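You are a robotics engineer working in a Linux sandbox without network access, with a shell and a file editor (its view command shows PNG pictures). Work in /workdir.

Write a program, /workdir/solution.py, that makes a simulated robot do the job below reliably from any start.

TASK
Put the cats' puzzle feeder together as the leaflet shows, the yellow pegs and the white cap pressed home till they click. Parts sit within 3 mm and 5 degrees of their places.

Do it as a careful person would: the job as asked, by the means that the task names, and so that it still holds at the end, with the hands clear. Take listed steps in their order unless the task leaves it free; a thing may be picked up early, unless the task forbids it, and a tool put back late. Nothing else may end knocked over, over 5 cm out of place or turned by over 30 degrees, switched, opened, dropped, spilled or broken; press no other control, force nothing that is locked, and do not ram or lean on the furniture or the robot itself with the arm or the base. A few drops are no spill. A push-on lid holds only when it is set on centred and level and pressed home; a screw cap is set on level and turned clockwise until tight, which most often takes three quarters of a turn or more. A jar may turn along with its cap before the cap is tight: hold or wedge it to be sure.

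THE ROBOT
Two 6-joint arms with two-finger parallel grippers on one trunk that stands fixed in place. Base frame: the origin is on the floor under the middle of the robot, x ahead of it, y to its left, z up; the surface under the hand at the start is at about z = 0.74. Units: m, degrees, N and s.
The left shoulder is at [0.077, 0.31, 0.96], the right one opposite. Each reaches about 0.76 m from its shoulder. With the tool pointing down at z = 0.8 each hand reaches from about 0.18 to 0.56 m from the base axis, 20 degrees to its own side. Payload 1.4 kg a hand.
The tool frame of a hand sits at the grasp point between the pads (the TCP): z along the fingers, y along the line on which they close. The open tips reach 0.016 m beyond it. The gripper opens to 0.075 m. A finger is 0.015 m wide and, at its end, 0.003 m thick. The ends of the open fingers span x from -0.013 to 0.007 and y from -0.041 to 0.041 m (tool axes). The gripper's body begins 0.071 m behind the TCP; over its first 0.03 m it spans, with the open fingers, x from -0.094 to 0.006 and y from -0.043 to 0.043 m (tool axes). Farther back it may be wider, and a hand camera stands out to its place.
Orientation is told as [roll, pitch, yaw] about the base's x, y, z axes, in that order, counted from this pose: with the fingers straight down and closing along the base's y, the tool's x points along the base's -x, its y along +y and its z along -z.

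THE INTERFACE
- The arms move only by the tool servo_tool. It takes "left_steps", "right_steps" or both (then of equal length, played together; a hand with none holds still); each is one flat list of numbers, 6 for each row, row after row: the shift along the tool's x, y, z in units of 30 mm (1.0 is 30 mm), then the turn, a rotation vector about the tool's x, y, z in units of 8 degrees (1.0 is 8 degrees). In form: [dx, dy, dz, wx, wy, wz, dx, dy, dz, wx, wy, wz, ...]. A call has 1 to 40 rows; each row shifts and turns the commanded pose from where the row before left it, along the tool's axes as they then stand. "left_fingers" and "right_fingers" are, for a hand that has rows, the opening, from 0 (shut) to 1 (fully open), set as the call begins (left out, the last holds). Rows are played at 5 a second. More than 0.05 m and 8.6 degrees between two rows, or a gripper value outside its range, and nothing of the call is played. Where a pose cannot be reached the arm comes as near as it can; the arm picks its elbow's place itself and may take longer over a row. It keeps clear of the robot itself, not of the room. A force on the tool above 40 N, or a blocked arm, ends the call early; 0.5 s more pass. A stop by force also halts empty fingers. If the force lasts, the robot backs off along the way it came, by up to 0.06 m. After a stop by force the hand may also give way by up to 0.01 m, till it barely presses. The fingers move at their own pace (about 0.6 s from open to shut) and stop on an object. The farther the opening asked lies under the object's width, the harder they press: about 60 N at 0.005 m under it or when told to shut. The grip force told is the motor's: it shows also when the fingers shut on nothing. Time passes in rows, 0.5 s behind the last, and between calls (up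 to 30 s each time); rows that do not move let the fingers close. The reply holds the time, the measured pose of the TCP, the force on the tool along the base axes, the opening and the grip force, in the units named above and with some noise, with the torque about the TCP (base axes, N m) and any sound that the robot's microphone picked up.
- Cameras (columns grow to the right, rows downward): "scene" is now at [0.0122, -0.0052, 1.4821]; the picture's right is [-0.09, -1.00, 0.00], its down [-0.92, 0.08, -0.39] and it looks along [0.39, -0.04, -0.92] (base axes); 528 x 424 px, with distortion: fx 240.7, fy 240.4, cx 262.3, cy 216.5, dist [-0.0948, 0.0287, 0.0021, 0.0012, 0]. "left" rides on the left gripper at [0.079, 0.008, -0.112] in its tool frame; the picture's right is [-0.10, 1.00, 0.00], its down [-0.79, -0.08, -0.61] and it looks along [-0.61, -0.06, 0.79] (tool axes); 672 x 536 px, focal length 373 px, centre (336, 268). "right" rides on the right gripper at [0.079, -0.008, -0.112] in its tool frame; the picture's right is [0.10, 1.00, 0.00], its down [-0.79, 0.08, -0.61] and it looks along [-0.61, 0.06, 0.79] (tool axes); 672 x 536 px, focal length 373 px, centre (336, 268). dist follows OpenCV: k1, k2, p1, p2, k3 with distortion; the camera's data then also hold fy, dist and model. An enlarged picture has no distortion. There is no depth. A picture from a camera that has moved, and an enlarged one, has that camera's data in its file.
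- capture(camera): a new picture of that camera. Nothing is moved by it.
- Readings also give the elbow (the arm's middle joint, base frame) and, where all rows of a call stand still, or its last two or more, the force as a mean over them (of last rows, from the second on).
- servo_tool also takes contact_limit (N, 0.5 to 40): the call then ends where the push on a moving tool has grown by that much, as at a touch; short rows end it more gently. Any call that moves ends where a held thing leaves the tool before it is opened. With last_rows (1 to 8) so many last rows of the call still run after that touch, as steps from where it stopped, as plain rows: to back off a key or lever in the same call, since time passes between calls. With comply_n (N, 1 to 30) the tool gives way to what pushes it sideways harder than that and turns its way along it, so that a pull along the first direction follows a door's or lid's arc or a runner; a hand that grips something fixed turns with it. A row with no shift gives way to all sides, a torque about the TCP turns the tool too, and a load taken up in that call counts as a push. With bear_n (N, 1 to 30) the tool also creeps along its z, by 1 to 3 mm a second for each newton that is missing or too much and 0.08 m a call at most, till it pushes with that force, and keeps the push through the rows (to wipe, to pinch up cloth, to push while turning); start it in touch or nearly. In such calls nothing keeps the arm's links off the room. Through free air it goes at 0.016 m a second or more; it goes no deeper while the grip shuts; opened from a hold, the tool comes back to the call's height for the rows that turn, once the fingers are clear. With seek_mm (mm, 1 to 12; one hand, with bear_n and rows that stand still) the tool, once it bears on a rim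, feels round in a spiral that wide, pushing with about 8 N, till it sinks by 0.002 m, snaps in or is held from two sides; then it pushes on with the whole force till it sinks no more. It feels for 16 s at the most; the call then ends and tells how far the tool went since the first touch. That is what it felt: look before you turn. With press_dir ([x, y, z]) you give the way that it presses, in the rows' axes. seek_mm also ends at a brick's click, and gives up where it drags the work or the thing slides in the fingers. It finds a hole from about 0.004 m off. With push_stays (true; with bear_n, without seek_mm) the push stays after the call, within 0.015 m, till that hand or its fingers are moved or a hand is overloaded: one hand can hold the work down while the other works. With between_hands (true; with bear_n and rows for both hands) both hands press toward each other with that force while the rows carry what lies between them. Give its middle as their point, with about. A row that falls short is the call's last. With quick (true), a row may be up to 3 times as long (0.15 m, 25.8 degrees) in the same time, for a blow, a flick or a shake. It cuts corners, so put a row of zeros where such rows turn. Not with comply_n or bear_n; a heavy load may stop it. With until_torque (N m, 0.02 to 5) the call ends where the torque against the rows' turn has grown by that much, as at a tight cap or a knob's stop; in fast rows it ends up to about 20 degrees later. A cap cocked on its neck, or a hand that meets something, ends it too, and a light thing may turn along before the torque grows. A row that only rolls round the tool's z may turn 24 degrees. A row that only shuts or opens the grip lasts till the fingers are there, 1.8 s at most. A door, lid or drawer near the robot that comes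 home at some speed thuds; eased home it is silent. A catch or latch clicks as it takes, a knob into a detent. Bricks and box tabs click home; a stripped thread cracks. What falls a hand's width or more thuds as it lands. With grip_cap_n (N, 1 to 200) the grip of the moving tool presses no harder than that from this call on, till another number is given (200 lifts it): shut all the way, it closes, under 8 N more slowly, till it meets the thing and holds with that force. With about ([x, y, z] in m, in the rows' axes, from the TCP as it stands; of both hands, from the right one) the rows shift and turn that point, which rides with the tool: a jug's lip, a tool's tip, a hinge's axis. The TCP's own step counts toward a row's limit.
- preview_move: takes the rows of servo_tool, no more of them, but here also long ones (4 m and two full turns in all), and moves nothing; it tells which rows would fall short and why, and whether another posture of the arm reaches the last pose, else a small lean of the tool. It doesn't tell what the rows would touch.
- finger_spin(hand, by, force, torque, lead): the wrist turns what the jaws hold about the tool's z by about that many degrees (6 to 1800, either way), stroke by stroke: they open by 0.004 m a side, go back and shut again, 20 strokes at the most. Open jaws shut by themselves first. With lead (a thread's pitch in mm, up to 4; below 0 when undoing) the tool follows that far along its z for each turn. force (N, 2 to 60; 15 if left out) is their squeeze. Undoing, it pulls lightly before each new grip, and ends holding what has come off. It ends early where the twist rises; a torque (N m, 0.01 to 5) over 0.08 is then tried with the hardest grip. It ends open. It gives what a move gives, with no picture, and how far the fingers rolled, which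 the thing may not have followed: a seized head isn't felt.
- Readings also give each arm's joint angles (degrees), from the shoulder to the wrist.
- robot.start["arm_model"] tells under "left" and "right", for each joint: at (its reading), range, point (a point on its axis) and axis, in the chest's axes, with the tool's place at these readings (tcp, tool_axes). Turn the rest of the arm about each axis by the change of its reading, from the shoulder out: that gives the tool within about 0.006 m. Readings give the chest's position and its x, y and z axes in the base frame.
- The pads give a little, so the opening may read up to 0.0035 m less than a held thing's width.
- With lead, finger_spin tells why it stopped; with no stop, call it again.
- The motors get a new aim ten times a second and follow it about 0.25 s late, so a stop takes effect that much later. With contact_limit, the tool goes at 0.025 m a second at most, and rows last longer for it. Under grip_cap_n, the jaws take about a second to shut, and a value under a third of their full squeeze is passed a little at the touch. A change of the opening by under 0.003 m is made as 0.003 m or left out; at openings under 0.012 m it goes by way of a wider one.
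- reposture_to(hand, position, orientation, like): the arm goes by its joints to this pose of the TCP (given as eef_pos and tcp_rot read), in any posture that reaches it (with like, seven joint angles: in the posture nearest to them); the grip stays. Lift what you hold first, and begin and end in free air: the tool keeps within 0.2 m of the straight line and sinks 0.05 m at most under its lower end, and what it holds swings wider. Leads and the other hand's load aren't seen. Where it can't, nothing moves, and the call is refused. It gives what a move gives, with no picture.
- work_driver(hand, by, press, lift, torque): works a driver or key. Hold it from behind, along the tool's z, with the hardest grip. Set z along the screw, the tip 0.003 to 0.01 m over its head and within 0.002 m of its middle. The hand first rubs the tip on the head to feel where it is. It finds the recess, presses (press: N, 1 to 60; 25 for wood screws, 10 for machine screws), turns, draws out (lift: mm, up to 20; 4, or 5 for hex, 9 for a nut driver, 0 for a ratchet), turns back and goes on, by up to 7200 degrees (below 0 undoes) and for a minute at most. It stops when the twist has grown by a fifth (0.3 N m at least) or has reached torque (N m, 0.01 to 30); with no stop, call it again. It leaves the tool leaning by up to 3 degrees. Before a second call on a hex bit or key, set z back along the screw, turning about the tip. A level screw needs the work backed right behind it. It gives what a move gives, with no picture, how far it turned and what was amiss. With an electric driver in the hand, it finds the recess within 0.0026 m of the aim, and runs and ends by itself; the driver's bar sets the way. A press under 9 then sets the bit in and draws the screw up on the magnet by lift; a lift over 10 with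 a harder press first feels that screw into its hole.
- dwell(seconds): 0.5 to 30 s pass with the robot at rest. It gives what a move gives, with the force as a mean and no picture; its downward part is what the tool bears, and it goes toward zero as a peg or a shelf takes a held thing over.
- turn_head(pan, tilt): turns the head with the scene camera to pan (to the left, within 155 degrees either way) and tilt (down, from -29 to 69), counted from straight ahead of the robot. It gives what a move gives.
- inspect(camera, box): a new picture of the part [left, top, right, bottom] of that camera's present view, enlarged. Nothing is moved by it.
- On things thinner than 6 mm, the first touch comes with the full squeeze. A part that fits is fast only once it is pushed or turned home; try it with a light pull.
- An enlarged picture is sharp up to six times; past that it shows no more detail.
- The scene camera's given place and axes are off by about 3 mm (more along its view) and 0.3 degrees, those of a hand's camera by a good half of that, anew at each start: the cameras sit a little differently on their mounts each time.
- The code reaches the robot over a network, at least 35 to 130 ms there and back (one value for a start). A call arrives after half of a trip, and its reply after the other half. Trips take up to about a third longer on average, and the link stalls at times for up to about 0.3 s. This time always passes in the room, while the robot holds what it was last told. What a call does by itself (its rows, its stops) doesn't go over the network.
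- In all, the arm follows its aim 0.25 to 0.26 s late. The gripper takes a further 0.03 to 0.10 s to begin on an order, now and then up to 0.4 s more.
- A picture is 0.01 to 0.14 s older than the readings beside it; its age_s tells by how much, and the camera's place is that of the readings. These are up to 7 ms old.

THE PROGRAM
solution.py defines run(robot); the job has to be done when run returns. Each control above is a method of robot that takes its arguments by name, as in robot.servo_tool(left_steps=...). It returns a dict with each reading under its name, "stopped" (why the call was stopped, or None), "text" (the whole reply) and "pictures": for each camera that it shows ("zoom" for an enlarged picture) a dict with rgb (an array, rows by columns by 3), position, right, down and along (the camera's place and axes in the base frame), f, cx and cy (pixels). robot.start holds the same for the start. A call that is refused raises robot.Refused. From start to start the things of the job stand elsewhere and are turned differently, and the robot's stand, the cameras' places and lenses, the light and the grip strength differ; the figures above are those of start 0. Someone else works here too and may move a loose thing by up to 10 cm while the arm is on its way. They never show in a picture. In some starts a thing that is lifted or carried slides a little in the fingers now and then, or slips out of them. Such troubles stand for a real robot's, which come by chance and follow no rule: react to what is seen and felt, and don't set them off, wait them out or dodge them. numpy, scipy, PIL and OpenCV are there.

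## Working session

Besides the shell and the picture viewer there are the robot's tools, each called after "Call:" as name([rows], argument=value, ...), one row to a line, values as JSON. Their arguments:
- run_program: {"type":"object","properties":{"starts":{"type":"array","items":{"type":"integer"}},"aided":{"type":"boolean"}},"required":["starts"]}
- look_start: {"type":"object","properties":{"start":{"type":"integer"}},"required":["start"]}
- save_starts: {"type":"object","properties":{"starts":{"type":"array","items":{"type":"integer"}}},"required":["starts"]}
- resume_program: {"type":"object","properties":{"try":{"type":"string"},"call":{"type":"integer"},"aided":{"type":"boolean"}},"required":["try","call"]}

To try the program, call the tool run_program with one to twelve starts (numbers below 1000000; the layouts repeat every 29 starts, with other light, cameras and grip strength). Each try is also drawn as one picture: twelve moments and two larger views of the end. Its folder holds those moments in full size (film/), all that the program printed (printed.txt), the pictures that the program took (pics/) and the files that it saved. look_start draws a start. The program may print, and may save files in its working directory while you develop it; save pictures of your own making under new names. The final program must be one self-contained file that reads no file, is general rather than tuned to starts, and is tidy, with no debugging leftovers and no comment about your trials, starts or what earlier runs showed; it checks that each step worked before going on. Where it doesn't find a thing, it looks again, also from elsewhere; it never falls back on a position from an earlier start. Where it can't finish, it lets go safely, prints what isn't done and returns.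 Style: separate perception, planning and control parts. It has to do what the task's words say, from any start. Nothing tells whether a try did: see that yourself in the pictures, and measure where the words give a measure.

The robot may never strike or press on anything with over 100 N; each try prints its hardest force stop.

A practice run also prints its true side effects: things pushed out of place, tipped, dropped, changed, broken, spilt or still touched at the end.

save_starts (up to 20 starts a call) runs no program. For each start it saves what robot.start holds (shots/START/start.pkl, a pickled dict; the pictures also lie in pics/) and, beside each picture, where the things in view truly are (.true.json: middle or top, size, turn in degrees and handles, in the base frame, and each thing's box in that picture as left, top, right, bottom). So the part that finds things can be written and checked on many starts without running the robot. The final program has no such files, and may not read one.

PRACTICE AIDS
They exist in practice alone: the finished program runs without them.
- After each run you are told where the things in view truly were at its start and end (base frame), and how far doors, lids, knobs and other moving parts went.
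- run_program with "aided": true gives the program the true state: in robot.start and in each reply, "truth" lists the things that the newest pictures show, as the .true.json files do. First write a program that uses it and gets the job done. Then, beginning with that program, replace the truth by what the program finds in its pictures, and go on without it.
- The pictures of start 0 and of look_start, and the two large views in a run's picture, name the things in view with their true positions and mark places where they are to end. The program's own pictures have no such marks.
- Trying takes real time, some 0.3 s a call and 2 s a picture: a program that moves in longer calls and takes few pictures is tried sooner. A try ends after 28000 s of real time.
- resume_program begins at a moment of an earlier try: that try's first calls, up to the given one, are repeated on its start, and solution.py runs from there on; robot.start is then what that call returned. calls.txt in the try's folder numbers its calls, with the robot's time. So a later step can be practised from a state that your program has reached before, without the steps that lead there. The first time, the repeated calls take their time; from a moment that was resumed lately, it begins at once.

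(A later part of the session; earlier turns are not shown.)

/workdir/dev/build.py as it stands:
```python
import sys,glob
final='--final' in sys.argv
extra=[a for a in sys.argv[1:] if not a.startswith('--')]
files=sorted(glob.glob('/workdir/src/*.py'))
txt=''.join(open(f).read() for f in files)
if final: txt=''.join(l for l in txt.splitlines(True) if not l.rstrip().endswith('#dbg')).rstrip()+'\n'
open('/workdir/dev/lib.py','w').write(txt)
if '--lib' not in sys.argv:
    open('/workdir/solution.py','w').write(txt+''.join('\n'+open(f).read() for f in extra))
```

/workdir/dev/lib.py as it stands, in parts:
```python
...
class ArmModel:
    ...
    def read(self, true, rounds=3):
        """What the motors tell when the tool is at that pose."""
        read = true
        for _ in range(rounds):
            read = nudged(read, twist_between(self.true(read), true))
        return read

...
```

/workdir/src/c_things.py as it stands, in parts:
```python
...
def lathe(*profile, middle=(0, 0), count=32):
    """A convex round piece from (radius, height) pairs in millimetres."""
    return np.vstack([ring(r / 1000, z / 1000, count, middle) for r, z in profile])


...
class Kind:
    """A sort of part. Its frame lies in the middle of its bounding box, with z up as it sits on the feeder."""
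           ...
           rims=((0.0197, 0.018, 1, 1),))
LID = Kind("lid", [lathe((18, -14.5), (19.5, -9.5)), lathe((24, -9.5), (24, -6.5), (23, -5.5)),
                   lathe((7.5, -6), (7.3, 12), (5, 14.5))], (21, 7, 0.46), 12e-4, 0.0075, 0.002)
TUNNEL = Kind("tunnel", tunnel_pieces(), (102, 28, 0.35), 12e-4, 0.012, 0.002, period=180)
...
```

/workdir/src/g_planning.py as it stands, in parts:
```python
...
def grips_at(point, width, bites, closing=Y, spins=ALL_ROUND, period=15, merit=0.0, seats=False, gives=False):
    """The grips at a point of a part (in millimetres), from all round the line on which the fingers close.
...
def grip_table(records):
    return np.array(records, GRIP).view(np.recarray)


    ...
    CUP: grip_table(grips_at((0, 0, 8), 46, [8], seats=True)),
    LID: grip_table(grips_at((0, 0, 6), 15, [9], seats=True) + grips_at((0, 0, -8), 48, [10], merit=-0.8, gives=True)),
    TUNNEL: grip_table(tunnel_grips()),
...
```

```bash
cd /workdir && cat src/a_geometry.py src/b_robot.py | head -230
```

```text
"""Puts the cats' puzzle feeder together with two arms.

The file has five parts: geometry, models (robot and things), perception, planning and control.
Poses are 4 x 4 matrices, or stacks of them, in the base frame; lengths are in metres and angles in degrees.
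"""
import itertools
from collections import Counter
from contextlib import suppress
from dataclasses import dataclass, replace

import cv2
import numpy as np
from scipy.ndimage import gaussian_filter1d, map_coordinates
from scipy.spatial import ConvexHull, KDTree
from scipy.spatial.transform import Rotation
import pickle, time, sys, traceback  #dbg
VERBOSE = False  #dbg
def log(*a): pass  #dbg

# ======================================================================================================================
# Geometry
# ======================================================================================================================

X, Y, Z = np.eye(3)


def unit(v):
    v = np.asarray(v, float)
    return v / np.maximum(np.linalg.norm(v, axis=-1, keepdims=True), 1e-12)


def turn(rotvec):
    """The rotation matrix of a rotation vector (radians)."""
    return Rotation.from_rotvec(rotvec).as_matrix()


def rot(axis, degrees):
    return turn(np.multiply.outer(np.radians(degrees), unit(axis)))


def rotvec_of(rotation):
    return Rotation.from_matrix(rotation).as_rotvec()


def turn_onto(a, b):
    """The shortest rotation that takes direction a onto direction b."""
    a, b = unit(a), unit(b)
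    axis = np.cross(a, b)
    if np.linalg.norm(axis) < 1e-9:
        axis = np.cross(a, X if abs(a[0]) < 0.9 else Y)
    return turn(unit(axis) * np.arctan2(np.linalg.norm(np.cross(a, b)), a @ b))


def angle_between(a, b):
    return np.degrees(np.arccos(np.clip(unit(a) @ unit(b), -1, 1)))


def heading(v):
    return np.degrees(np.arctan2(v[1], v[0]))


def wrap(degrees, period=360):
    return (degrees + period / 2) % period - period / 2


def ramp(value, low, high):
    return np.clip((value - low) / (high - low), 0, 1)


def pose(rotation=np.eye(3), position=(0, 0, 0)):
    t = np.zeros(np.broadcast_shapes(np.shape(rotation)[:-2], np.shape(position)[:-1]) + (4, 4))
    t[..., :3, :3], t[..., :3, 3], t[..., 3, 3] = rotation, position, 1
    return t


def inverse(t):
    back = np.swapaxes(t[..., :3, :3], -1, -2)
    return pose(back, -(back @ t[..., :3, 3:])[..., 0])


def apply(t, points):
    """Points as moved by a pose; a stack of poses gives a stack of results."""
    points = np.asarray(points, float)
    return points @ np.swapaxes(t[..., :3, :3], -1, -2) + (t[..., :3, 3] if points.ndim == 1 else t[..., None, :3, 3])


def shifted(t, offset):
    return pose(t[..., :3, :3], t[..., :3, 3] + offset)


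def raised(t, height):
    return shifted(t, np.multiply.outer(height, Z))


def turned_about(t, point, rotation):
    return pose(rotation, point) @ shifted(t, -np.asarray(point))


def nudged(t, twist):
    """The pose shifted by twist[:3] and turned by twist[3:] about its own origin, along the outer axes."""
    return pose(turn(twist[..., 3:]) @ t[..., :3, :3], t[..., :3, 3] + twist[..., :3])


def twist_between(a, b):
    """The twist that nudges pose a onto pose b."""
    return np.concatenate([b[..., :3, 3] - a[..., :3, 3], rotvec_of(b[..., :3, :3] @ inverse(a)[..., :3, :3])], -1)


def gap(a, b):
    """The distance and the angle between two poses."""
    twist = twist_between(a, b)
    return np.linalg.norm(twist[..., :3], axis=-1), np.degrees(np.linalg.norm(twist[..., 3:], axis=-1))


def blend(a, b, step=0.03, swing=7.0):
    """Evenly spaced poses on the straight way from a to b, both included."""
    distance, angle = gap(a, b)
    count = int(max(1, np.ceil(distance / step), np.ceil(angle / swing)))
    return nudged(a, np.outer(np.linspace(0, 1, count + 1), twist_between(a, b)))


# ======================================================================================================================
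# Models: the robot
# ======================================================================================================================

SIDE = {"left": 1, "right": -1}
DOWN = np.diag([-1.0, 1.0, -1.0])  # the tool's axes with the fingers straight down
SHOULDER_OUT, UPPER_ARM, FOREARM, FOREARM_BEND, WRIST = 0.02, 0.264, 0.2522, 13.76, 0.074
WRIST_TO_TCP = np.array([0.044, 0.0, 0.1664])
JOINT_RANGE = np.array([[-110, 110], [-88, 118], [2, 175], [-88, 88], [-88, 88], [-118, 118]], float)
STRAIGHT_ELBOW = FOREARM_BEND + 8  # the elbow is kept this far from its stretched position
OPEN = 0.075
TIP = 0.0155  # how far the fingertips reach beyond the TCP

# Slices through a finger: z, the span in x, and the inner and outer face's distance from the pad's plane.
FINGER = np.array([[15.5, -4, 4, 0, 2], [13.8, -5.4, 7, 0, 2.5], [-12.5, -25, 7, 0, 7.2], [-33, -49, 7, 2.5, 15.6],
                   [-45, -63, 7, 2, 20], [-52, -95, 7, 2, 24], [-70, -96, 7, 2, 24]]) / 1000


def shoulder(side):
    return np.array([0.06, 0.3 * SIDE[side], 0.96])


def arm_frames(q, side):
    """A point on each joint's axis, the axes, and the tool's pose.

    The angles are: the arm's heading, three pitches, the wrist's sideways lean and the hand's spin.
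    """
    yaw, lift, elbow, pitch, lean, spin = np.moveaxis(q, -1, 0)
    base = rot(Z, yaw)
    pitched = base @ rot(Y, lift + elbow + pitch - 180)
    leaned = pitched @ rot(X, lean)
    tool = leaned @ rot(Z, spin) @ DOWN
    links = [base[..., 0] * 0 + shoulder(side), base[..., 0] * SHOULDER_OUT, (base @ rot(Y, lift))[..., 2] * UPPER_ARM,
             (base @ rot(Y, lift + elbow - FOREARM_BEND))[..., 2] * FOREARM, -pitched[..., 2] * WRIST, base[..., 0] * 0]
    points = np.cumsum(np.stack(links, -2), -2)
    axes = np.stack([base[..., 2], base[..., 1], base[..., 1], base[..., 1], pitched[..., 0], leaned[..., 2]], -2)
    return points, axes, pose(tool, points[..., 5, :] + tool @ WRIST_TO_TCP)


def forward(q, side):
    return arm_frames(q, side)[2]


def solve_arm(poses, side):
    """The joint angles for one or many tool poses, and how many degrees they stay inside their ranges."""
    poses = np.asarray(poses)
    axes = poses[..., :3, :3]
    centre = poses[..., :3, 3] - axes @ WRIST_TO_TCP - shoulder(side)
    yaw = np.arctan2(centre[..., 1], centre[..., 0])
    m = axes @ DOWN
    along = np.cos(yaw)[..., None] * m[..., 0, :] + np.sin(yaw)[..., None] * m[..., 1, :]
    across = -np.sin(yaw)[..., None] * m[..., 0, :] + np.cos(yaw)[..., None] * m[..., 1, :]
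    lean = np.arcsin(np.clip(-across[..., 2], -1, 1))
    pitch = np.arctan2(along[..., 2], m[..., 2, 2])
    spin = np.arctan2(across[..., 0], across[..., 1])
    out = np.hypot(centre[..., 0], centre[..., 1]) - SHOULDER_OUT + WRIST * np.sin(pitch)
    up = centre[..., 2] + WRIST * np.cos(pitch)
    cosine = (out ** 2 + up ** 2 - UPPER_ARM ** 2 - FOREARM ** 2) / (2 * UPPER_ARM * FOREARM)
    bend = np.arccos(np.clip(cosine, -1, 1))
    lift = np.arctan2(out, up) - np.arctan2(FOREARM * np.sin(bend), UPPER_ARM + FOREARM * np.cos(bend))
    elbow = bend + np.radians(FOREARM_BEND)
    q = np.degrees(np.stack([yaw, lift, elbow, pitch + np.pi - lift - elbow, lean, spin], -1))
    margin = np.minimum(q - JOINT_RANGE[:, 0], JOINT_RANGE[:, 1] - q).min(-1)
    return q, np.minimum(margin, (q[..., 2] - STRAIGHT_ELBOW) / 2 - 100 * np.maximum(cosine - 1, 0))


def box_corners(low, high):
    return np.array(list(itertools.product(*zip(low, high))), float)


def block(low, high):
    """A box between two corners that are given in millimetres."""
    return box_corners(low, high) / 1000


def finger_pieces(sign, offset, slices=FINGER):
    """A finger as convex pieces (corner points in the tool's frame), with its pad that far from the middle."""
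    cuts = [box_corners((x0, sign * (offset + y0), z), (x1, sign * (offset + y1), z)) for z, x0, x1, y0, y1 in slices]
    return [np.vstack(pair) for pair in zip(cuts[:-1], cuts[1:])]


PALM = block((-95, -43, -100), (8, 43, -61))
WRIST_AND_CAMERA = [block((-85, -40, -260), (0, 40, -100)), block((70, -24, -142), (102, 24, -104)),
                    block((0, -15, -150), (70, 15, -115))]


def hand_pieces(width):
    return finger_pieces(1, width / 2) + finger_pieces(-1, width / 2) + [PALM]
```

```bash
cd /workdir && cat src/d_vision.py
```

```text
# ======================================================================================================================
# Perception: pictures, colours and edges
# ======================================================================================================================

TABLE_COLOUR = np.array([0.70, 0.64, 0.515])  # the table's wood under neutral light


@dataclass(eq=False)
class View:
    """A picture without distortion (colours from 0 to 1), with its camera's pose, focal length and centre."""
    rgb: np.ndarray
    camera: np.ndarray
    f: float
    centre: np.ndarray

    @classmethod
    def of(cls, picture, camera, gains=(1, 1, 1)):
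        rgb = cv2.GaussianBlur(picture["rgb"].astype(np.float32) * np.float32(gains) / 255, (0, 0), 0.6)
        return cls(rgb, camera, picture["f"], np.array([picture["cx"], picture["cy"]]) - 0.5)

    @property
    def size(self):
        return np.array(self.rgb.shape[1::-1])

    @property
    def eye(self):
        return self.camera[:3, 3]

    def local(self, points):
        return (np.asarray(points, float) - self.eye) @ self.camera[:3, :3]

    def project(self, points):
        q = self.local(points)
        return self.centre + self.f * q[..., :2] / np.maximum(q[..., 2:], 0.004)

    def scale(self, point):
        """Pixels per metre at a point."""
        return self.f / max(self.local(point)[2], 0.02)

    def on_level(self, pixels, z):
        """Where the rays through these pixels meet the level z."""
        xy = (np.asarray(pixels, float) - self.centre) / self.f
        rays = np.concatenate([xy, np.ones_like(xy[..., :1])], -1) @ self.camera[:3, :3].T
        return self.eye + rays * ((z - self.eye[2]) / rays[..., 2:])

    def inside(self, pixels, border=0):
        return np.all((pixels >= border) & (pixels <= self.size - 1 - border), -1)

    def colours(self, pixels):
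        grid = np.float32(pixels).reshape(-1, pixels.shape[-2], 2)
        return cv2.remap(self.rgb, grid, None, cv2.INTER_LINEAR, borderMode=cv2.BORDER_REPLICATE).reshape(
            *pixels.shape[:-1], 3)

    def cover(self, pieces, grow=0):
        """The mask of the pixels that these convex pieces cover, grown by so many pixels."""
        mask = np.zeros(self.size[::-1], np.uint8)
        for piece in pieces:
            if self.local(piece)[:, 2].max() > 0.02:
                hull = cv2.convexHull(np.int32(np.clip(self.project(piece), -2e4, 2e4) * 8))
                cv2.fillConvexPoly(mask, hull, 1, shift=3)
                if grow:
                    cv2.polylines(mask, [hull], True, 1, 2 * int(round(grow)) + 1, shift=3)
        return mask > 0

    def lookup(self, mask, pixels):
        """A mask's values at pixels; what lies outside the picture counts as set."""
        x, y = np.moveaxis(np.clip(np.rint(pixels).astype(int), 0, self.size - 1), -1, 0)
        return mask[y, x] | ~self.inside(pixels)

    def crop(self, point, radius):
        """The part of the view round a point, and its window in the picture."""
        middle, half = self.project(point), radius * self.scale(point)
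        low = np.clip(np.floor(middle - half), 0, self.size - 8).astype(int)
        high = np.clip(np.ceil(middle + half), low + 8, self.size).astype(int)
        window = np.s_[low[1]:high[1], low[0]:high[0]]
        return View(self.rgb[window], self.camera, self.f, self.centre - low), window

    def ground(self):
        """Where each pixel's ray meets the table's level."""
        return self.on_level(np.stack(np.meshgrid(*map(np.arange, self.size)), -1), TABLE)


def camera_pose(picture):
    return pose(np.stack([picture["right"], picture["down"], picture["along"]], 1), picture["position"])


def stitch(tiles, f=1100):
    """One picture from enlarged tiles of one camera."""
    lows = np.array([(-t["cx"] / t["f"], -t["cy"] / t["f"]) for t in tiles])
    highs = lows + [np.array(t["rgb"].shape[1::-1]) / t["f"] for t in tiles]
    centre, (width, height) = -lows.min(0) * f, ((highs.max(0) - lows.min(0)) * f).astype(int)
    rgb = np.zeros((height, width, 3), np.uint8)
    for tile, low in zip(tiles, lows):
        placing = np.c_[np.eye(2) * f / tile["f"], centre + low * f]
        cv2.warpAffine(tile["rgb"], placing, (width, height), rgb, cv2.INTER_LINEAR, cv2.BORDER_TRANSPARENT)
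    return dict(tiles[0], rgb=rgb, f=f, cx=centre[0], cy=centre[1])


def white_balance(pixels):
    """The gains that give the table's wood, which most of these pixels show, its neutral colour."""
    pixels = pixels[pixels.sum(1) >= np.percentile(pixels.sum(1), 25)].astype(float) + 0.004
    return TABLE_COLOUR / np.median(pixels / pixels[:, :1], 0) / np.median(pixels[:, 0])


def hsv(rgb):
    """Hue (degrees), saturation and value."""
    return np.moveaxis(cv2.cvtColor(np.float32(rgb).reshape(1, -1, 3), cv2.COLOR_RGB2HSV).reshape(rgb.shape), -1, 0)


def hue_near(hue, middle, tolerance):
    return ramp(np.abs(wrap(hue - middle)), tolerance + 2, tolerance - 2)


def likeness(kind, colours):
    """How much colours (hue, saturation and value) look like a kind of part, from 0 to 1."""
    hue, saturation, value = colours
    if kind.colour is None:
        return ramp(saturation, 0.23, 0.13) * ramp(value, 0.42, 0.52)
    middle, tolerance, least = kind.colour
    like = hue_near(hue, middle, tolerance) * ramp(saturation, least - 0.08, least + 0.08)
    if kind is CUP:  # its glossy wall mirrors the wood
        like = np.maximum(like, hue_near(hue, 150, 35) * ramp(saturation, 0.16, 0.26) * ramp(hue, 100, 150))
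    return like * ramp(value, 0.03, 0.07)


@dataclass
class Edges:
    """Points on a model's edges, their normals in a picture, and how far off the picture's edges were found."""
    view: View
    points: np.ndarray
    normals: np.ndarray
    offsets: np.ndarray
    weights: np.ndarray
    outer: np.ndarray  # which of them bound the thing against its background
    trust: float = 1.0  # how much they count in a fit

    def jacobian(self, origin):
        """The change of the points' places along their normals for a twist about the origin."""
        x, y, z = self.view.local(self.points).T
        nx, ny = self.normals.T
        g = (self.view.f / z)[:, None] * np.c_[nx, ny, -(nx * x + ny * y) / z] @ self.view.camera[:3, :3].T
        return np.c_[g, np.cross(self.points - origin, g)]

    def agreement(self, tolerance):
        """How many of the points have an edge close by."""
        return np.sum(self.weights * ramp(np.abs(self.offsets), 1.5 * tolerance, 0.5 * tolerance))


def silhouette(view, pieces, spacing):
    """Points on the outline of a union of convex pieces, with the outward normals in the picture."""
    points, normals, owners, fences = [], [], [], []
    for index, piece in enumerate(pieces):
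        pixels = view.project(piece)
        order = cv2.convexHull(np.float32(pixels), returnPoints=False)[:, 0]
        corners, sides = pixels[order], pixels[np.roll(order, -1)] - pixels[order]
        lengths = np.maximum(np.linalg.norm(sides, axis=1), 1e-6)
        outward = np.c_[sides[:, 1], -sides[:, 0]] / lengths[:, None]
        fences.append((outward, np.sum(outward * corners, 1)))
        ends = np.cumsum(lengths)
        along = np.arange(spacing / 2, ends[-1], max(spacing, ends[-1] / 400))
        side = np.searchsorted(ends, along)
        share = (1 - (ends[side] - along) / lengths[side])[:, None]
        points.append(piece[order[side]] * (1 - share) + piece[np.roll(order, -1)[side]] * share)
        normals.append(outward[side])
        owners.append(np.full(len(side), index))
    points, normals, owners = np.vstack(points), np.vstack(normals), np.concatenate(owners)
    probes = view.project(points) + 1.5 * normals
    free = np.ones(len(points), bool)
    for index, (outward, limit) in enumerate(fences):
        free &= (owners == index) | ((probes @ outward.T - limit).max(1) > 0)
    return points[free], normals[free]


def curve_normals(view, points, tangents, outward):
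    """The normals in the picture of a curve's points, on the side that the outward directions point to."""
    pixels = view.project(points)
    along = unit(view.project(points + 1e-4 * tangents) - pixels)
    normals = np.c_[along[:, 1], -along[:, 0]]
    return normals * np.sign(np.sum(normals * (view.project(points + 1e-4 * outward) - pixels), 1))[:, None]


def circle(view, frame, middle, radius, spacing):
    """Points on a level circle of a frame, with the outward normals in the picture."""
    count = int(np.clip(2 * np.pi * radius * view.scale(apply(frame, middle)) / spacing, 12, 48))
    spokes = ring(1, 0, count) @ frame[:3, :3].T
    points = apply(frame, middle) + radius * spokes
    return points, curve_normals(view, points, np.cross(frame[:3, 2], spokes), spokes)


STRIDE = 0.5  # pixels between the samples across an edge


def find_edges(view, points, normals, reach, hidden, strength, outer=False):
    """Searches along each normal for the best edge; strength rates the places on the colour profiles."""
    reach = max(reach, 1.5)
    pixels = view.project(points)
    clear = view.local(points)[:, 2] > 0.03
    for along in (-3, 0, 3):
        clear &= ~view.lookup(hidden, pixels + along * normals)
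    points, normals, pixels = points[clear], normals[clear], pixels[clear]
    if not len(points):
        return Edges(view, points, normals, np.zeros(0), np.zeros(0), np.zeros(0, bool))
    steps = np.arange(-np.ceil(reach / STRIDE) - 7, np.ceil(reach / STRIDE) + 8) * STRIDE
    places = pixels[:, None] + steps[:, None] * normals[:, None]
    tangents = np.c_[-normals[:, 1], normals[:, 0]][:, None]
    profiles = sum(view.colours(places + side * tangents) for side in (-1, 0, 1)) / 3
    rating = strength(profiles) * ~view.lookup(hidden, places)
    best = 6 + np.argmax((rating * (1 - 0.4 * (steps / (reach + 1)) ** 2))[:, 6:-6], 1)
    rows = np.arange(len(best))
    for _ in range(2):
        best = np.clip(best + np.sign(rating[rows, best + 1] - rating[rows, best - 1]).astype(int)
                       * (np.maximum(rating[rows, best + 1], rating[rows, best - 1]) > rating[rows, best]),
                       5, len(steps) - 6)
    before, peak, after = (rating[rows, best + k] for k in (-1, 0, 1))
    fine = np.clip((after - before) / np.maximum(2 * (2 * peak - before - after), 1e-9), -1, 1)
    weights = ramp(peak, 0.3, 1.0) * (peak >= np.maximum(before, after))
    return Edges(view, points, normals, steps[best] + fine * STRIDE, weights, np.full(len(points), outer))


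def slope(profiles):
    return gaussian_filter1d(profiles, 1.2, axis=1, order=1) / STRIDE


def beside(values, pixels):
    """Profile values that many pixels farther out."""
    index = np.clip(np.arange(values.shape[1]) + int(round(pixels / STRIDE)), 0, values.shape[1] - 1)
    return values[:, index]


def contrast(profiles, shading=1.0):
    """How fast the colour changes along the profiles; changes of brightness alone count by the given share."""
    change = slope(np.log(profiles + 0.05))
    brightness = change.mean(2)
    return np.hypot(1.5 * np.linalg.norm(change - brightness[..., None], axis=2), 1.7 * shading * brightness)


def outline_strength(kind):
    """Rates edges, and the higher where they have the kind's colour within and another without."""
    def strength(profiles):
        like = likeness(kind, hsv(profiles))
        within = np.maximum(beside(like, -2), beside(like, -3))
        without = np.minimum(beside(like, 2), beside(like, 3))
        if kind is CAP:  # its sides take on the colour of what it stands on
            return contrast(profiles, 0.7) / 0.025 * (0.6 + 0.4 * within) * (1 - 0.5 * without)
        return contrast(profiles, 0.35) / 0.04 * (0.3 + 0.7 * within) * (1 - 0.9 * without)
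    return strength


def hollow_strength(profiles):
    """Rates edges that are darker within."""
    brightness = profiles.mean(2)
    return slope(brightness) / (brightness.mean(1, keepdims=True) + 0.02) / 0.05


def board_rim_strength(profiles):
    """Rates edges that have the board's top within, and its shaded side or something paler without."""
    hue, saturation, _ = hsv(profiles)
    wood = beside(hue_near(hue, 39, 9) * ramp(saturation, 0.36, 0.46), -2.5)
    return contrast(profiles) / 0.06 * wood * np.maximum(ramp(-slope(saturation), 0.005, 0.03),
                                                         ramp(-hollow_strength(profiles), 0.7, 1.5))


def part_edges(view, part, reach, hidden):
    """A part's outline and openings, measured in a picture; reach is in metres."""
    scale = view.scale(part.position)
    spacing = max(2.5, 0.0015 * scale)
    points, normals = silhouette(view, part.pieces(), spacing)
    shown = (points - part.foot) @ part.pose[:3, 2] > part.sunk - 0.0003
    found = [find_edges(view, points[shown], normals[shown], reach * scale, hidden, outline_strength(part.kind), True)]
    for radius, z, facing, darker in part.kind.rims:
        if facing * part.pose[:3, 2] @ unit(view.eye - apply(part.pose, (0, 0, z))) > 0.3:
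            found.append(find_edges(view, *circle(view, part.pose, (0, 0, z), radius, spacing),
                                    min(reach, 0.5 * radius) * scale, hidden,
                                    lambda profiles: darker * hollow_strength(profiles)))
    return found


def refine(start, measure, spread, reaches, expected=None):
    """Fits a pose to edges.

    measure(pose, reach) gives a list of Edges; spread is the covariance of the twist by which the pose may differ
    from the expected one. Returns the pose, its covariance, and the last edges.
    """
    current, expected = start, start if expected is None else expected
    prior = np.zeros((7, 7))
    prior[:6, :6], prior[6, 6] = np.linalg.inv(spread), 1 / 0.35 ** 2  # the last unknown: outlines that seem too fat
    information = prior
    for reach in reaches:
        found = [e for e in measure(current, reach) if len(e.points)]
        if not found:
            break
        jacobian = np.vstack([np.c_[e.jacobian(current[:3, 3]), e.outer] for e in found])
        offsets = np.concatenate([e.offsets for e in found])
        weights = np.concatenate([e.weights * e.trust for e in found])
        width = np.concatenate([np.full(len(e.points), max(0.6, 0.35 * reach * e.view.scale(e.points.mean(0))))
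                                for e in found])
        weights = weights / (0.7 * width) ** 2 / max(1.0, weights.sum() / 40)
        pull = prior @ np.r_[twist_between(current, expected), 0]
        step = np.zeros(7)
        for softness in (4, 2, 1, 1):
            robust = weights / (1 + ((offsets - jacobian @ step) / (softness * width)) ** 2) ** 2
            information = prior + jacobian.T @ (robust[:, None] * jacobian)
            step = np.linalg.solve(information, pull + jacobian.T @ (robust * offsets))
        current = nudged(current, step[:6])
    return current, np.linalg.inv(information)[:6, :6], measure(current, reaches[-1])


def spread_of(shift, angle):
    """A twist's covariance from its scatter along each axis, in metres and degrees."""
    return np.diag(np.r_[np.broadcast_to(shift, 3), np.radians(np.broadcast_to(angle, 3))] ** 2)


def agreement(edges, tolerance=0.0006):
    """How many model points have an edge close by, and how many were looked at; each counts by its trust."""
    seen = [e for e in edges if len(e.points)]
    return (sum(e.trust * e.agreement(max(0.9, tolerance * e.view.scale(e.points.mean(0)))) for e in seen),
            sum(e.trust * len(e.points) for e in seen))
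```

```bash
cd /workdir && cat src/e_finding.py
```

```text
# ======================================================================================================================
# Perception: finding the board, the trays and the parts
# ======================================================================================================================

WORK_LOW, WORK_HIGH = np.array([0.16, -0.72]), np.array([0.86, 0.72])  # the part of the table that is searched
SHELVES = 0.78  # nothing beyond this x is within reach
CELL = 0.004  # the grain of the plan view


def plan_points(cells):
    return WORK_LOW + np.asarray(cells)[..., ::-1] * CELL


def plan_cells(points):
    return (np.asarray(points)[..., 1::-1] - WORK_LOW[::-1]) / CELL


def plan_view(view, z):
    """The picture redrawn from straight above for things at the level z; rows run along x, columns along y."""
    x, y = np.meshgrid(*(np.arange(low, high, CELL) for low, high in zip(WORK_LOW, WORK_HIGH)), indexing="ij")
    pixels = view.project(np.stack([x, y, np.full_like(x, z)], -1))
    return view.colours(pixels) * view.inside(pixels)[..., None]


def largest_patch(mask):
    """The corners of the convex hull round the largest patch of a plan view's mask, on the table."""
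    count, labels, stats, _ = cv2.connectedComponentsWithStats(
        cv2.morphologyEx(np.uint8(mask), cv2.MORPH_OPEN, np.ones((3, 3))))
    if count < 2:
        return np.zeros((0, 3)), 0
    patch = 1 + np.argmax(stats[1:, cv2.CC_STAT_AREA])
    corners = plan_points(cv2.convexHull(cv2.findNonZero(np.uint8(labels == patch)))[:, 0])
    return np.c_[corners, np.full(len(corners), TABLE)], stats[patch, cv2.CC_STAT_AREA] * CELL ** 2


def find_table(view):
    hue, saturation, value = hsv(plan_view(view, TABLE))
    return largest_patch((np.abs(hue - 43) < 7) & (np.abs(saturation - 0.25) < 0.12) & (value > 0.3))[0]


def find_walls(view):
    """The shelves at the back and the upright leaflet, as convex pieces."""
    _, saturation, value = hsv(plan_view(view, TABLE))
    paper = np.uint8((saturation < 0.17) & (value > 0.5))
    paper[:int((0.62 - WORK_LOW[0]) / CELL)] = 0
    foot, area = largest_patch(cv2.morphologyEx(paper, cv2.MORPH_CLOSE, np.ones((3, 3))))
    shelves = box_corners((SHELVES, -1, TABLE), (1.2, 1, TABLE + 0.13))
    return [shelves, np.vstack([foot, foot + 0.3 * Z])] if area > 0.003 else [shelves]


def find_rectangle(evidence, half):
    """The level pose on the table at which a rectangle of that half size best covers the evidence, and its score."""
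    size = int(np.linalg.norm(half) / CELL) + 5
    x, y = np.meshgrid(*[np.arange(-size, size + 1) * CELL] * 2, indexing="ij")
    best = (-np.inf, None)
    for yaw in range(0, 180, 3):
        c, s = np.cos(np.radians(yaw)), np.sin(np.radians(yaw))
        beyond = np.maximum(np.abs(c * x + s * y) - half[0], np.abs(c * y - s * x) - half[1])
        kernel = np.float32(ramp(beyond, CELL / 2, -CELL / 2) * 2 - (beyond < 3 * CELL))
        fit = cv2.filter2D(np.float32(evidence), -1, kernel / (4 * half[0] * half[1] / CELL ** 2),
                           borderType=cv2.BORDER_CONSTANT)
        _, cover, _, cell = cv2.minMaxLoc(fit)
        if cover > best[0]:
            best = (cover, pose(rot(Z, yaw), (*plan_points(cell), TABLE)))
    return best[1], best[0]


def rectangle_rim(view, frame, half, z, spacing=0.006):
    """Points on a level rectangle of a frame, with the outward normals in the picture."""
    points, outward = [], []
    for axis, sign in itertools.product((0, 1), (1, -1)):
        along = np.arange(-half[1 - axis] + spacing, half[1 - axis] - spacing / 2, spacing)
        side = np.full((len(along), 3), z)
        side[:, axis], side[:, 1 - axis] = sign * half[axis], along
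        points.append(side)
        outward.append(np.tile(sign * frame[:3, axis], (len(along), 1)))
    points, outward = apply(frame, np.vstack(points)), np.vstack(outward)
    return points, curve_normals(view, points, np.cross(frame[:3, 2], outward), outward)


def is_free(middle, seated):
    """Whether no part sits at that place of the board."""
    return all(np.linalg.norm(seat.position[:2] - middle) > 0.025 for seat in seated)


def board_circles(view, board, seated, spacing=2.5):
    """Points on the rims of the board's empty holes, with the outward normals in the picture."""
    openings = ([(middle, WELL_RADIUS) for middle in WELLS] + [(middle, PEG_HOLE_RADIUS) for middle in PEG_HOLES]
                + [(middle, TUNNEL_HOLE_RADIUS) for middle in TUNNEL_HOLES])
    circles = [circle(view, board, (*middle, BOARD_TOP), radius, spacing)
               for middle, radius in openings if is_free(middle, seated)]
    return np.vstack([np.zeros((0, 3))] + [c[0] for c in circles]), np.vstack([np.zeros((0, 2))] + [c[1] for c in circles])


def board_edges(view, board, seated, reach, hidden):
    """The board's holes and rim and the outlines of the parts seated on it, measured in a picture."""
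    found, hidden = [], hidden.copy()
    parts = sorted((seat.within(board) for seat in seated), key=lambda p: np.linalg.norm(p.position - view.eye))
    for part in parts:
        if view.local(part.position)[2] > 0.05 and view.inside(view.project(part.position), -40):
            if part.kind not in (SPINNER, CAP):  # the spinner may have turned
                found += [replace(e, trust=0.15) for e in part_edges(view, part, reach, hidden)]
            hidden |= view.cover(part.pieces(), 3)
    if not any(part.kind is SPINNER for part in parts):
        hidden |= view.cover([apply(board, AXLE_PIECE)], 3)
    middle = view.on_level(view.centre, TABLE)
    nearest = apply(board, np.clip(apply(inverse(board), middle), (*-BOARD_HALF, 0), (*BOARD_HALF, 0)))
    reach = reach * view.f / max(np.linalg.norm(nearest - view.eye), 0.15)
    rim = find_edges(view, *rectangle_rim(view, board, BOARD_HALF, BOARD_TOP), reach, hidden, board_rim_strength)
    holes = find_edges(view, *board_circles(view, board, seated), reach, hidden, hollow_strength)
    return found + [holes, replace(rim, trust=0.5)]


def fit_board(view, guess, seated, hidden, spread, reaches=(0.008, 0.005, 0.003, 0.002, 0.0015)):
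    """Fits the board near a guess. Returns its pose and the share of the edges that were found."""
    board, _, edges = refine(guess, lambda b, reach: board_edges(view, b, seated, reach, hidden), spread, reaches)
    found, looked = agreement(edges, 0.001)
    return board, found / (looked + 20)


def find_board(view, seated, hidden):
    """The board's pose, or None."""
    hue, saturation, value = hsv(plan_view(view, TABLE + BOARD_TOP))
    wood = hue_near(hue, 39, 7) * ramp(saturation, 0.38, 0.48) * ramp(value, 0.15, 0.25)
    wood = np.maximum(wood, 0.6 * ramp(saturation, 0.38, 0.48))  # or parts on it
    guess, cover = find_rectangle(wood, BOARD_HALF)
    spread = spread_of((0.01, 0.01, 1e-5), (1e-3, 1e-3, 5))
    board, share = max((fit_board(view, guess @ pose(rot(Z, yaw)), seated, hidden, spread) for yaw in (0, 180)),
                       key=lambda fit: fit[1])
    return board if cover > 0.3 and share > 0.5 else None


def level_camera(view, board):
    """The correction of a camera's pose (in its own frame) that puts the empty board level and on the table."""
    seen, _ = fit_board(view, board, [], view.cover([]), spread_of(0.004, (0.35, 0.35, 2)), (0.003, 0.002, 0.0015))
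    levelled = pose(turn_onto(seen[:3, 2], Z) @ seen[:3, :3], (*seen[:2, 3], TABLE))
    return inverse(view.camera) @ levelled @ inverse(seen) @ view.camera


def find_trays(view):
    """The convex pieces of the trays."""
    hue, saturation, value = hsv(plan_view(view, TABLE + 0.006))
    dark = (value < 0.45) & (value > 0.08) & ((saturation < 0.14) | ((np.abs(hue - 205) < 50) & (saturation < 0.4)))
    evidence = np.float32(dark) + cv2.morphologyEx(np.float32(dark), cv2.MORPH_CLOSE, np.ones((19, 19))) * ~dark * 0.7
    evidence[:int((0.25 - WORK_LOW[0]) / CELL)] = 0
    hue, saturation, _ = hsv(plan_view(view, TABLE + 0.02))
    rack = hue_near(hue, 30, 6) * ramp(saturation, 0.38, 0.46) * ramp(saturation, 0.72, 0.64)
    probes = np.array([(x, 0.051, 0) for x in np.linspace(-0.1, 0.1, 15)]
                      + [(0.08, y, 0) for y in np.linspace(-0.065, -0.005, 6)])
    pieces = []
    for _ in range(2):
        frame, cover = find_rectangle(evidence, (0.125, 0.0825))
        if cover < 0.45:
            break
        rim = cv2.convexHull(np.int32(plan_cells(apply(frame, block((-135, -95, 0), (135, 95, 0))))))
        cv2.fillConvexPoly(evidence, rim, 0)
        turned = [frame @ pose(rot(Z, yaw)) for yaw in (0, 180)]
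        wood = [map_coordinates(rack, plan_cells(apply(f, probes)).T[::-1], order=1).mean() for f in turned]
        model = SPINNER_TRAY if max(wood) > 0.25 else CUP_TRAY
        frame = fit_tray(view, turned[int(np.argmax(wood))], model)
        pieces += [apply(frame, piece) for piece in model]
    return pieces


def fit_tray(view, guess, model):
    def measure(frame, reach):
        points, normals = silhouette(view, [apply(frame, model[0])], 6)
        return [find_edges(view, points, normals, reach * view.scale(frame[:3, 3]), view.cover([]), hollow_strength)]
    return refine(guess, measure, spread_of((0.01, 0.01, 1e-5), (1e-3, 1e-3, 5)), (0.01, 0.006, 0.003, 0.002))[0]


def match(view, kind, poses, evidence, reach):
    """Slides each pose across the picture to where the part best covers the evidence (1 for, -1 against, 0 hidden).

    Returns (gain, pose) pairs, best first; the gain is in pixels.
    """
    middle = np.mean([p[:3, 3] for p in poses], 0)
    scale = view.scale(middle)
    shrink = min(1.0, 28 / (kind.radius * scale))
    spread = max(np.linalg.norm(p[:3, 3] - middle) for p in poses)
    half, slide = int((kind.radius + spread) * 1.35 * scale * shrink) + 3, int(reach * scale * shrink) + 1
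    centre = view.project(middle)
    size = 2 * (half + slide) + 1
    to_patch = np.c_[np.eye(2) * shrink, half + slide - centre * shrink]
    patch = cv2.warpAffine(np.float32(evidence), to_patch, (size, size), flags=cv2.INTER_LINEAR)
    results = []
    for candidate in poses:
        shape = np.zeros((2 * half + 1, 2 * half + 1), np.uint8)
        for piece in kind.pieces:
            corners = (view.project(apply(candidate, piece)) - centre) * shrink + half
            cv2.fillConvexPoly(shape, cv2.convexHull(np.int32(corners * 16)), 1, shift=4)
        margin = cv2.dilate(shape, np.ones((5, 5), np.uint8)) - shape
        fit = (cv2.matchTemplate(patch, np.float32(shape), cv2.TM_CCORR)
               - 0.5 * cv2.matchTemplate(np.maximum(patch, 0), np.float32(margin), cv2.TM_CCORR))
        _, gain, _, cell = cv2.minMaxLoc(fit)
        offset = view.camera[:3, :2] @ ((np.array(cell) - slide) / shrink / scale)
        results.append((gain / shrink ** 2, shifted(candidate, offset)))
    return sorted(results, key=lambda r: -r[0])


def varied(kind, ranked):
    """The best matches that differ from each other; a cap's outline tells too little to leave any out."""
    chosen, apart = [], 40 if kind is CAP else 16
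    for gain, candidate in ranked:
        if kind is not CAP and (len(chosen) == 6 or gain < ranked[0][0] - 0.25 * abs(ranked[0][0])):
            break
        if all(turn_apart(kind, candidate, c) > apart or gap(candidate, c)[0] > 0.01 for c in chosen):
            chosen.append(candidate)
    return chosen


def colour_evidence(kind, like, hidden):
    return (2 * like - 1 if kind is not CAP else 1.3 * like - 0.3) * ~hidden


def coverage(view, part, like, hidden):
    """The share of a part's unhidden pixels that have its colour."""
    mask = view.cover(part.pieces()) & ~hidden
    return float(like[mask].mean()) if mask.any() else 0.0


def cap_shading(view, cap):
    """How well the light and shade on a cap fit its pose: what faces up is bright, and its bore is dark."""
    side, spokes = lathe(*[(9, z) for z in range(-7, 7, 3)], count=16), np.tile(ring(1, 0, 16), (5, 1))
    faces = lathe((1, 9), (4, 9), (6, 9), (6.7, -9), (1, -9), (2.5, -9), count=16)
    points = apply(cap, np.vstack([side, faces]))
    normals = np.vstack([spokes, np.outer(np.sign(faces[:, 2]), Z)]) @ cap[:3, :3].T
    expected = (0.7 + 0.3 * normals[:, 2]) * np.where(np.arange(len(points)) < len(points) - 32, 1, 0.45)
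    facing = np.maximum(np.sum(normals * unit(view.eye - points), 1) - 0.1, 0)
    (a, shared), (_, b) = np.cov(expected, view.colours(view.project(points))[:, 2], aweights=facing)
    return shared / np.sqrt((a + 0.001) * (b + 0.001))


def rating(view, part, edges, like, hidden, tolerance):
    """How well a part explains the picture, from 0 to 1."""
    found, looked = agreement(edges, tolerance)
    colour = coverage(view, part, like, hidden)
    if part.kind is CAP:
        colour = min(colour / 0.5, 1) * cap_shading(view, part.pose)
    return 0.6 * found / (looked + 4) + 0.4 * colour


def height_of(points, supports):
    """The height of the table, or of the box on it, under each point."""
    heights = np.full(len(points), TABLE)
    for box in supports:
        sides = np.array([box[4] - box[0], box[2] - box[0]])[:, :2]
        within = np.linalg.norm(sides, axis=1) / 2 - np.abs((points - box.mean(0))[:, :2] @ unit(sides).T)
        heights = np.where(within.min(1) > 0.0025, np.maximum(heights, box[:, 2].max()), heights)
    return heights


def rest(view, part, like, supports):
    """Slides a part along the line of sight till what is seen of it stands on something."""
    points, sight = part.skin(), unit(part.position - view.eye)
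    borne = view.lookup(like > 0.3, view.project(points)) | (part.kind is CAP)
    if part.kind in (PEG, TUNNEL) and part.tilt < 15:
        borne &= part.kind.skin[:, 2] > -0.0172  # its pins may stand in holes

    def sunk(step):
        moved = points + step * sight
        return np.mean(moved[:, 2] < np.where(borne, height_of(moved, supports), TABLE) - 0.001) > 0.01
    return shifted(part.pose, (next(filter(sunk, np.arange(-0.05, 0.04, 0.0005)), 0.0) - 0.0015) * sight)


def fit_loose(view, kind, guess, like, hidden, supports):
    """Fits a part that lies about."""
    def measure(candidate, reach):
        return part_edges(view, Part(kind, candidate), reach, hidden)
    sight = unit(guess[:3, 3] - view.eye)
    spread = spread_of(0.005, 8)
    spread[:3, :3] -= np.outer(sight, sight) * (0.005 ** 2 - 0.001 ** 2)
    current = refine(guess, measure, spread, (0.004, 0.003, 0.002) if kind is not CAP else (0.002, 0.002))[0]
    current, _, edges = refine(rest(view, Part(kind, current), like, supports), measure, spread, (0.002, 0.0015, 0.001))
    return Part(kind, current, rating(view, Part(kind, current), edges, like, hidden, 0.0012))


def stands_out(view, colours):
    """How much each pixel is paler or brighter than its surroundings, from 0 to 1: glare on the table isn't."""
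    size = 2 * int(0.03 * view.scale(view.on_level(view.centre, TABLE))) + 1
    _, saturation, value = colours
    usual = [cv2.medianBlur(np.uint8(np.clip(c, 0, 1) * 255), min(size, 151)) / 255 for c in (saturation, value)]
    return np.maximum(ramp(usual[0] - saturation, 0.03, 0.07), ramp(value - usual[1], 0.12, 0.2))


def find_parts(view, kinds, ignored, supports):
    """The loose parts of these kinds that a picture shows outside the ignored pixels."""
    colours = hsv(view.rgb)
    likes = {kind: likeness(kind, colours) * ~ignored for kind in KINDS}
    patches = {kind: cv2.erode(np.uint8(likes[kind] > 0.6), np.ones((3, 3))) > 0 for kind in KINDS if kind is not CAP}
    parts = []
    for kind in kinds:
        others = ignored | np.any([patch for other, patch in patches.items() if other is not kind], 0)
        if kind is CAP:  # gleams on the other parts are white, too
            others |= view.cover([piece for part in parts for piece in part.pieces()], 2)
            likes[kind] *= stands_out(view, colours)
        parts += find_kind(view, kind, likes[kind] * ~others, others, supports)
    return parts


def find_kind(view, kind, like, others, supports):
    """Explains the patches of a kind's colour by parts, the largest patch first."""
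    parts, unexplained = [], cv2.morphologyEx(np.uint8(like > 0.5), cv2.MORPH_OPEN, np.ones((3, 3)))
    for _ in range(12):
        count, labels, stats, middles = cv2.connectedComponentsWithStats(unexplained)
        if count < 2:
            break
        patch = 1 + np.argmax(stats[1:, cv2.CC_STAT_AREA])
        spot = view.on_level(middles[patch], TABLE + 0.015)
        if stats[patch, cv2.CC_STAT_AREA] < (0.5 if kind is CAP else 0.25) * kind.area * view.scale(spot) ** 2:
            break
        reach = np.clip(stats[patch, 2:4].max() / view.scale(spot) / 2 - 0.3 * kind.radius, 0.012, 0.08)
        near, window = view.crop(spot, 1.4 * kind.radius + reach + 0.01)
        ranked = match(near, kind, [pose(turned, spot) for turned in likely_turns(kind)],
                       colour_evidence(kind, like[window], others[window]), reach)
        part = max((fit_loose(near, kind, guess, like[window], others[window], supports) for guess in varied(kind, ranked)),
                   key=lambda p: p.score - 0.0004 * p.tilt * (kind is not PEG))
        covered = near.cover(part.pieces(), 2)
        if VERBOSE: print('  cand', kind.name, (part.position * 1000).round(), round(part.tilt), round(part.score, 2), round(unexplained[window][covered].sum() / kind.area / view.scale(spot) ** 2, 2))  #dbg
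        if part.score > 0.5 and unexplained[window][covered].sum() > 0.3 * kind.area * view.scale(spot) ** 2:
            parts.append(part)
            like[window][covered] = unexplained[window][covered] = 0
            others[window] |= near.cover(part.pieces())
        else:
            unexplained[labels == patch] = 0
    return parts


@dataclass
class Scene:
    """What stands where."""
    board: np.ndarray
    seated: list  # of SEATS
    loose: list
    trays: list
    walls: list
    table: np.ndarray

    def supports(self):
        return self.trays + [apply(self.board, BOARD_PIECE)]

    def feeder(self):
        """The convex pieces of what stands on the board."""
        return [apply(self.board, AXLE_PIECE)] + [p for seat in self.seated for p in seat.within(self.board).pieces()]

    def irrelevant(self, view):
        """The pixels in which no loose part is looked for."""
        ground = view.ground()
        beyond = (ground[..., 0] > SHELVES + 0.02) | (np.abs(ground[..., 1]) > WORK_HIGH[1])
        margin = 0.002 * view.scale(self.board[:3, 3])
        above_table = np.vstack([self.table, self.table + 0.04 * Z])
        return beyond | ~view.cover([above_table]) | view.cover(self.feeder() + self.walls[1:], margin)


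def still_seated(view, board, seated):
    """Those of the seated parts that the picture doesn't show to be gone."""
    colours, present, nearer = hsv(view.rgb), [], view.cover([])
    for seat in sorted(seated, key=lambda s: np.linalg.norm(s.within(board).position - view.eye)):
        part = seat.within(board)
        shown = view.cover(part.pieces()) & ~nearer
        capped = any(np.allclose(other.position[:2], seat.position[:2]) for other in present)
        if capped or seat.kind.clicks or likeness(seat.kind, colours[:, shown]).sum() >= 0.35 * shown.sum():
            present.append(seat)
            nearer |= shown
    return [seat for seat in seated if seat in present]


def survey(view, seated):
    """The scene in an overview of the table, or None if the board isn't found."""
    board = find_board(view, seated, view.cover([]))
    if board is None:
        return None
    scene = Scene(board, still_seated(view, board, seated), [], find_trays(view), find_walls(view), find_table(view))
    found = find_parts(view, KINDS, scene.irrelevant(view), scene.supports())
    for kind in KINDS:
        count = sum(seat.kind is kind and seat not in scene.seated for seat in SEATS)
        scene.loose += sorted((part for part in found if part.kind is kind), key=lambda p: -p.score)[:count]
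    return scene
```

```bash
cd /workdir && python3 - <<'E'
import re
p='src/c_things.py'; s=open(p).read()
s=s.replace("""LID = Kind("lid", [lathe((18, -14.5), (19.5, -9.5)), lathe((24, -9.5), (24, -6.5), (23, -5.5)),
                   lathe((7.5, -6), (7.3, 12), (5, 14.5))]""","""LID = Kind("lid", [lathe((18, -14.5), (19.5, -7.2)), lathe((24, -7.2), (24, -4.3), (23, -3.4)),
                   lathe((7.5, -4), (7.3, 12), (5, 14.5))]""")
open(p,'w').write(s)
p='src/g_planning.py'; s=open(p).read()
s=s.replace("grips_at((0, 0, -8), 48, [10]","grips_at((0, 0, -6), 48, [10]").replace("LID: grip_table(grips_at((0, 0, 6), 15","LID: grip_table(grips_at((0, 0, 7), 15")
open(p,'w').write(s)
E
python3 dev/build.py dev/dbg.py; ls runs | tail -3
```

```text
011_start3
012_start3
013_start3
```

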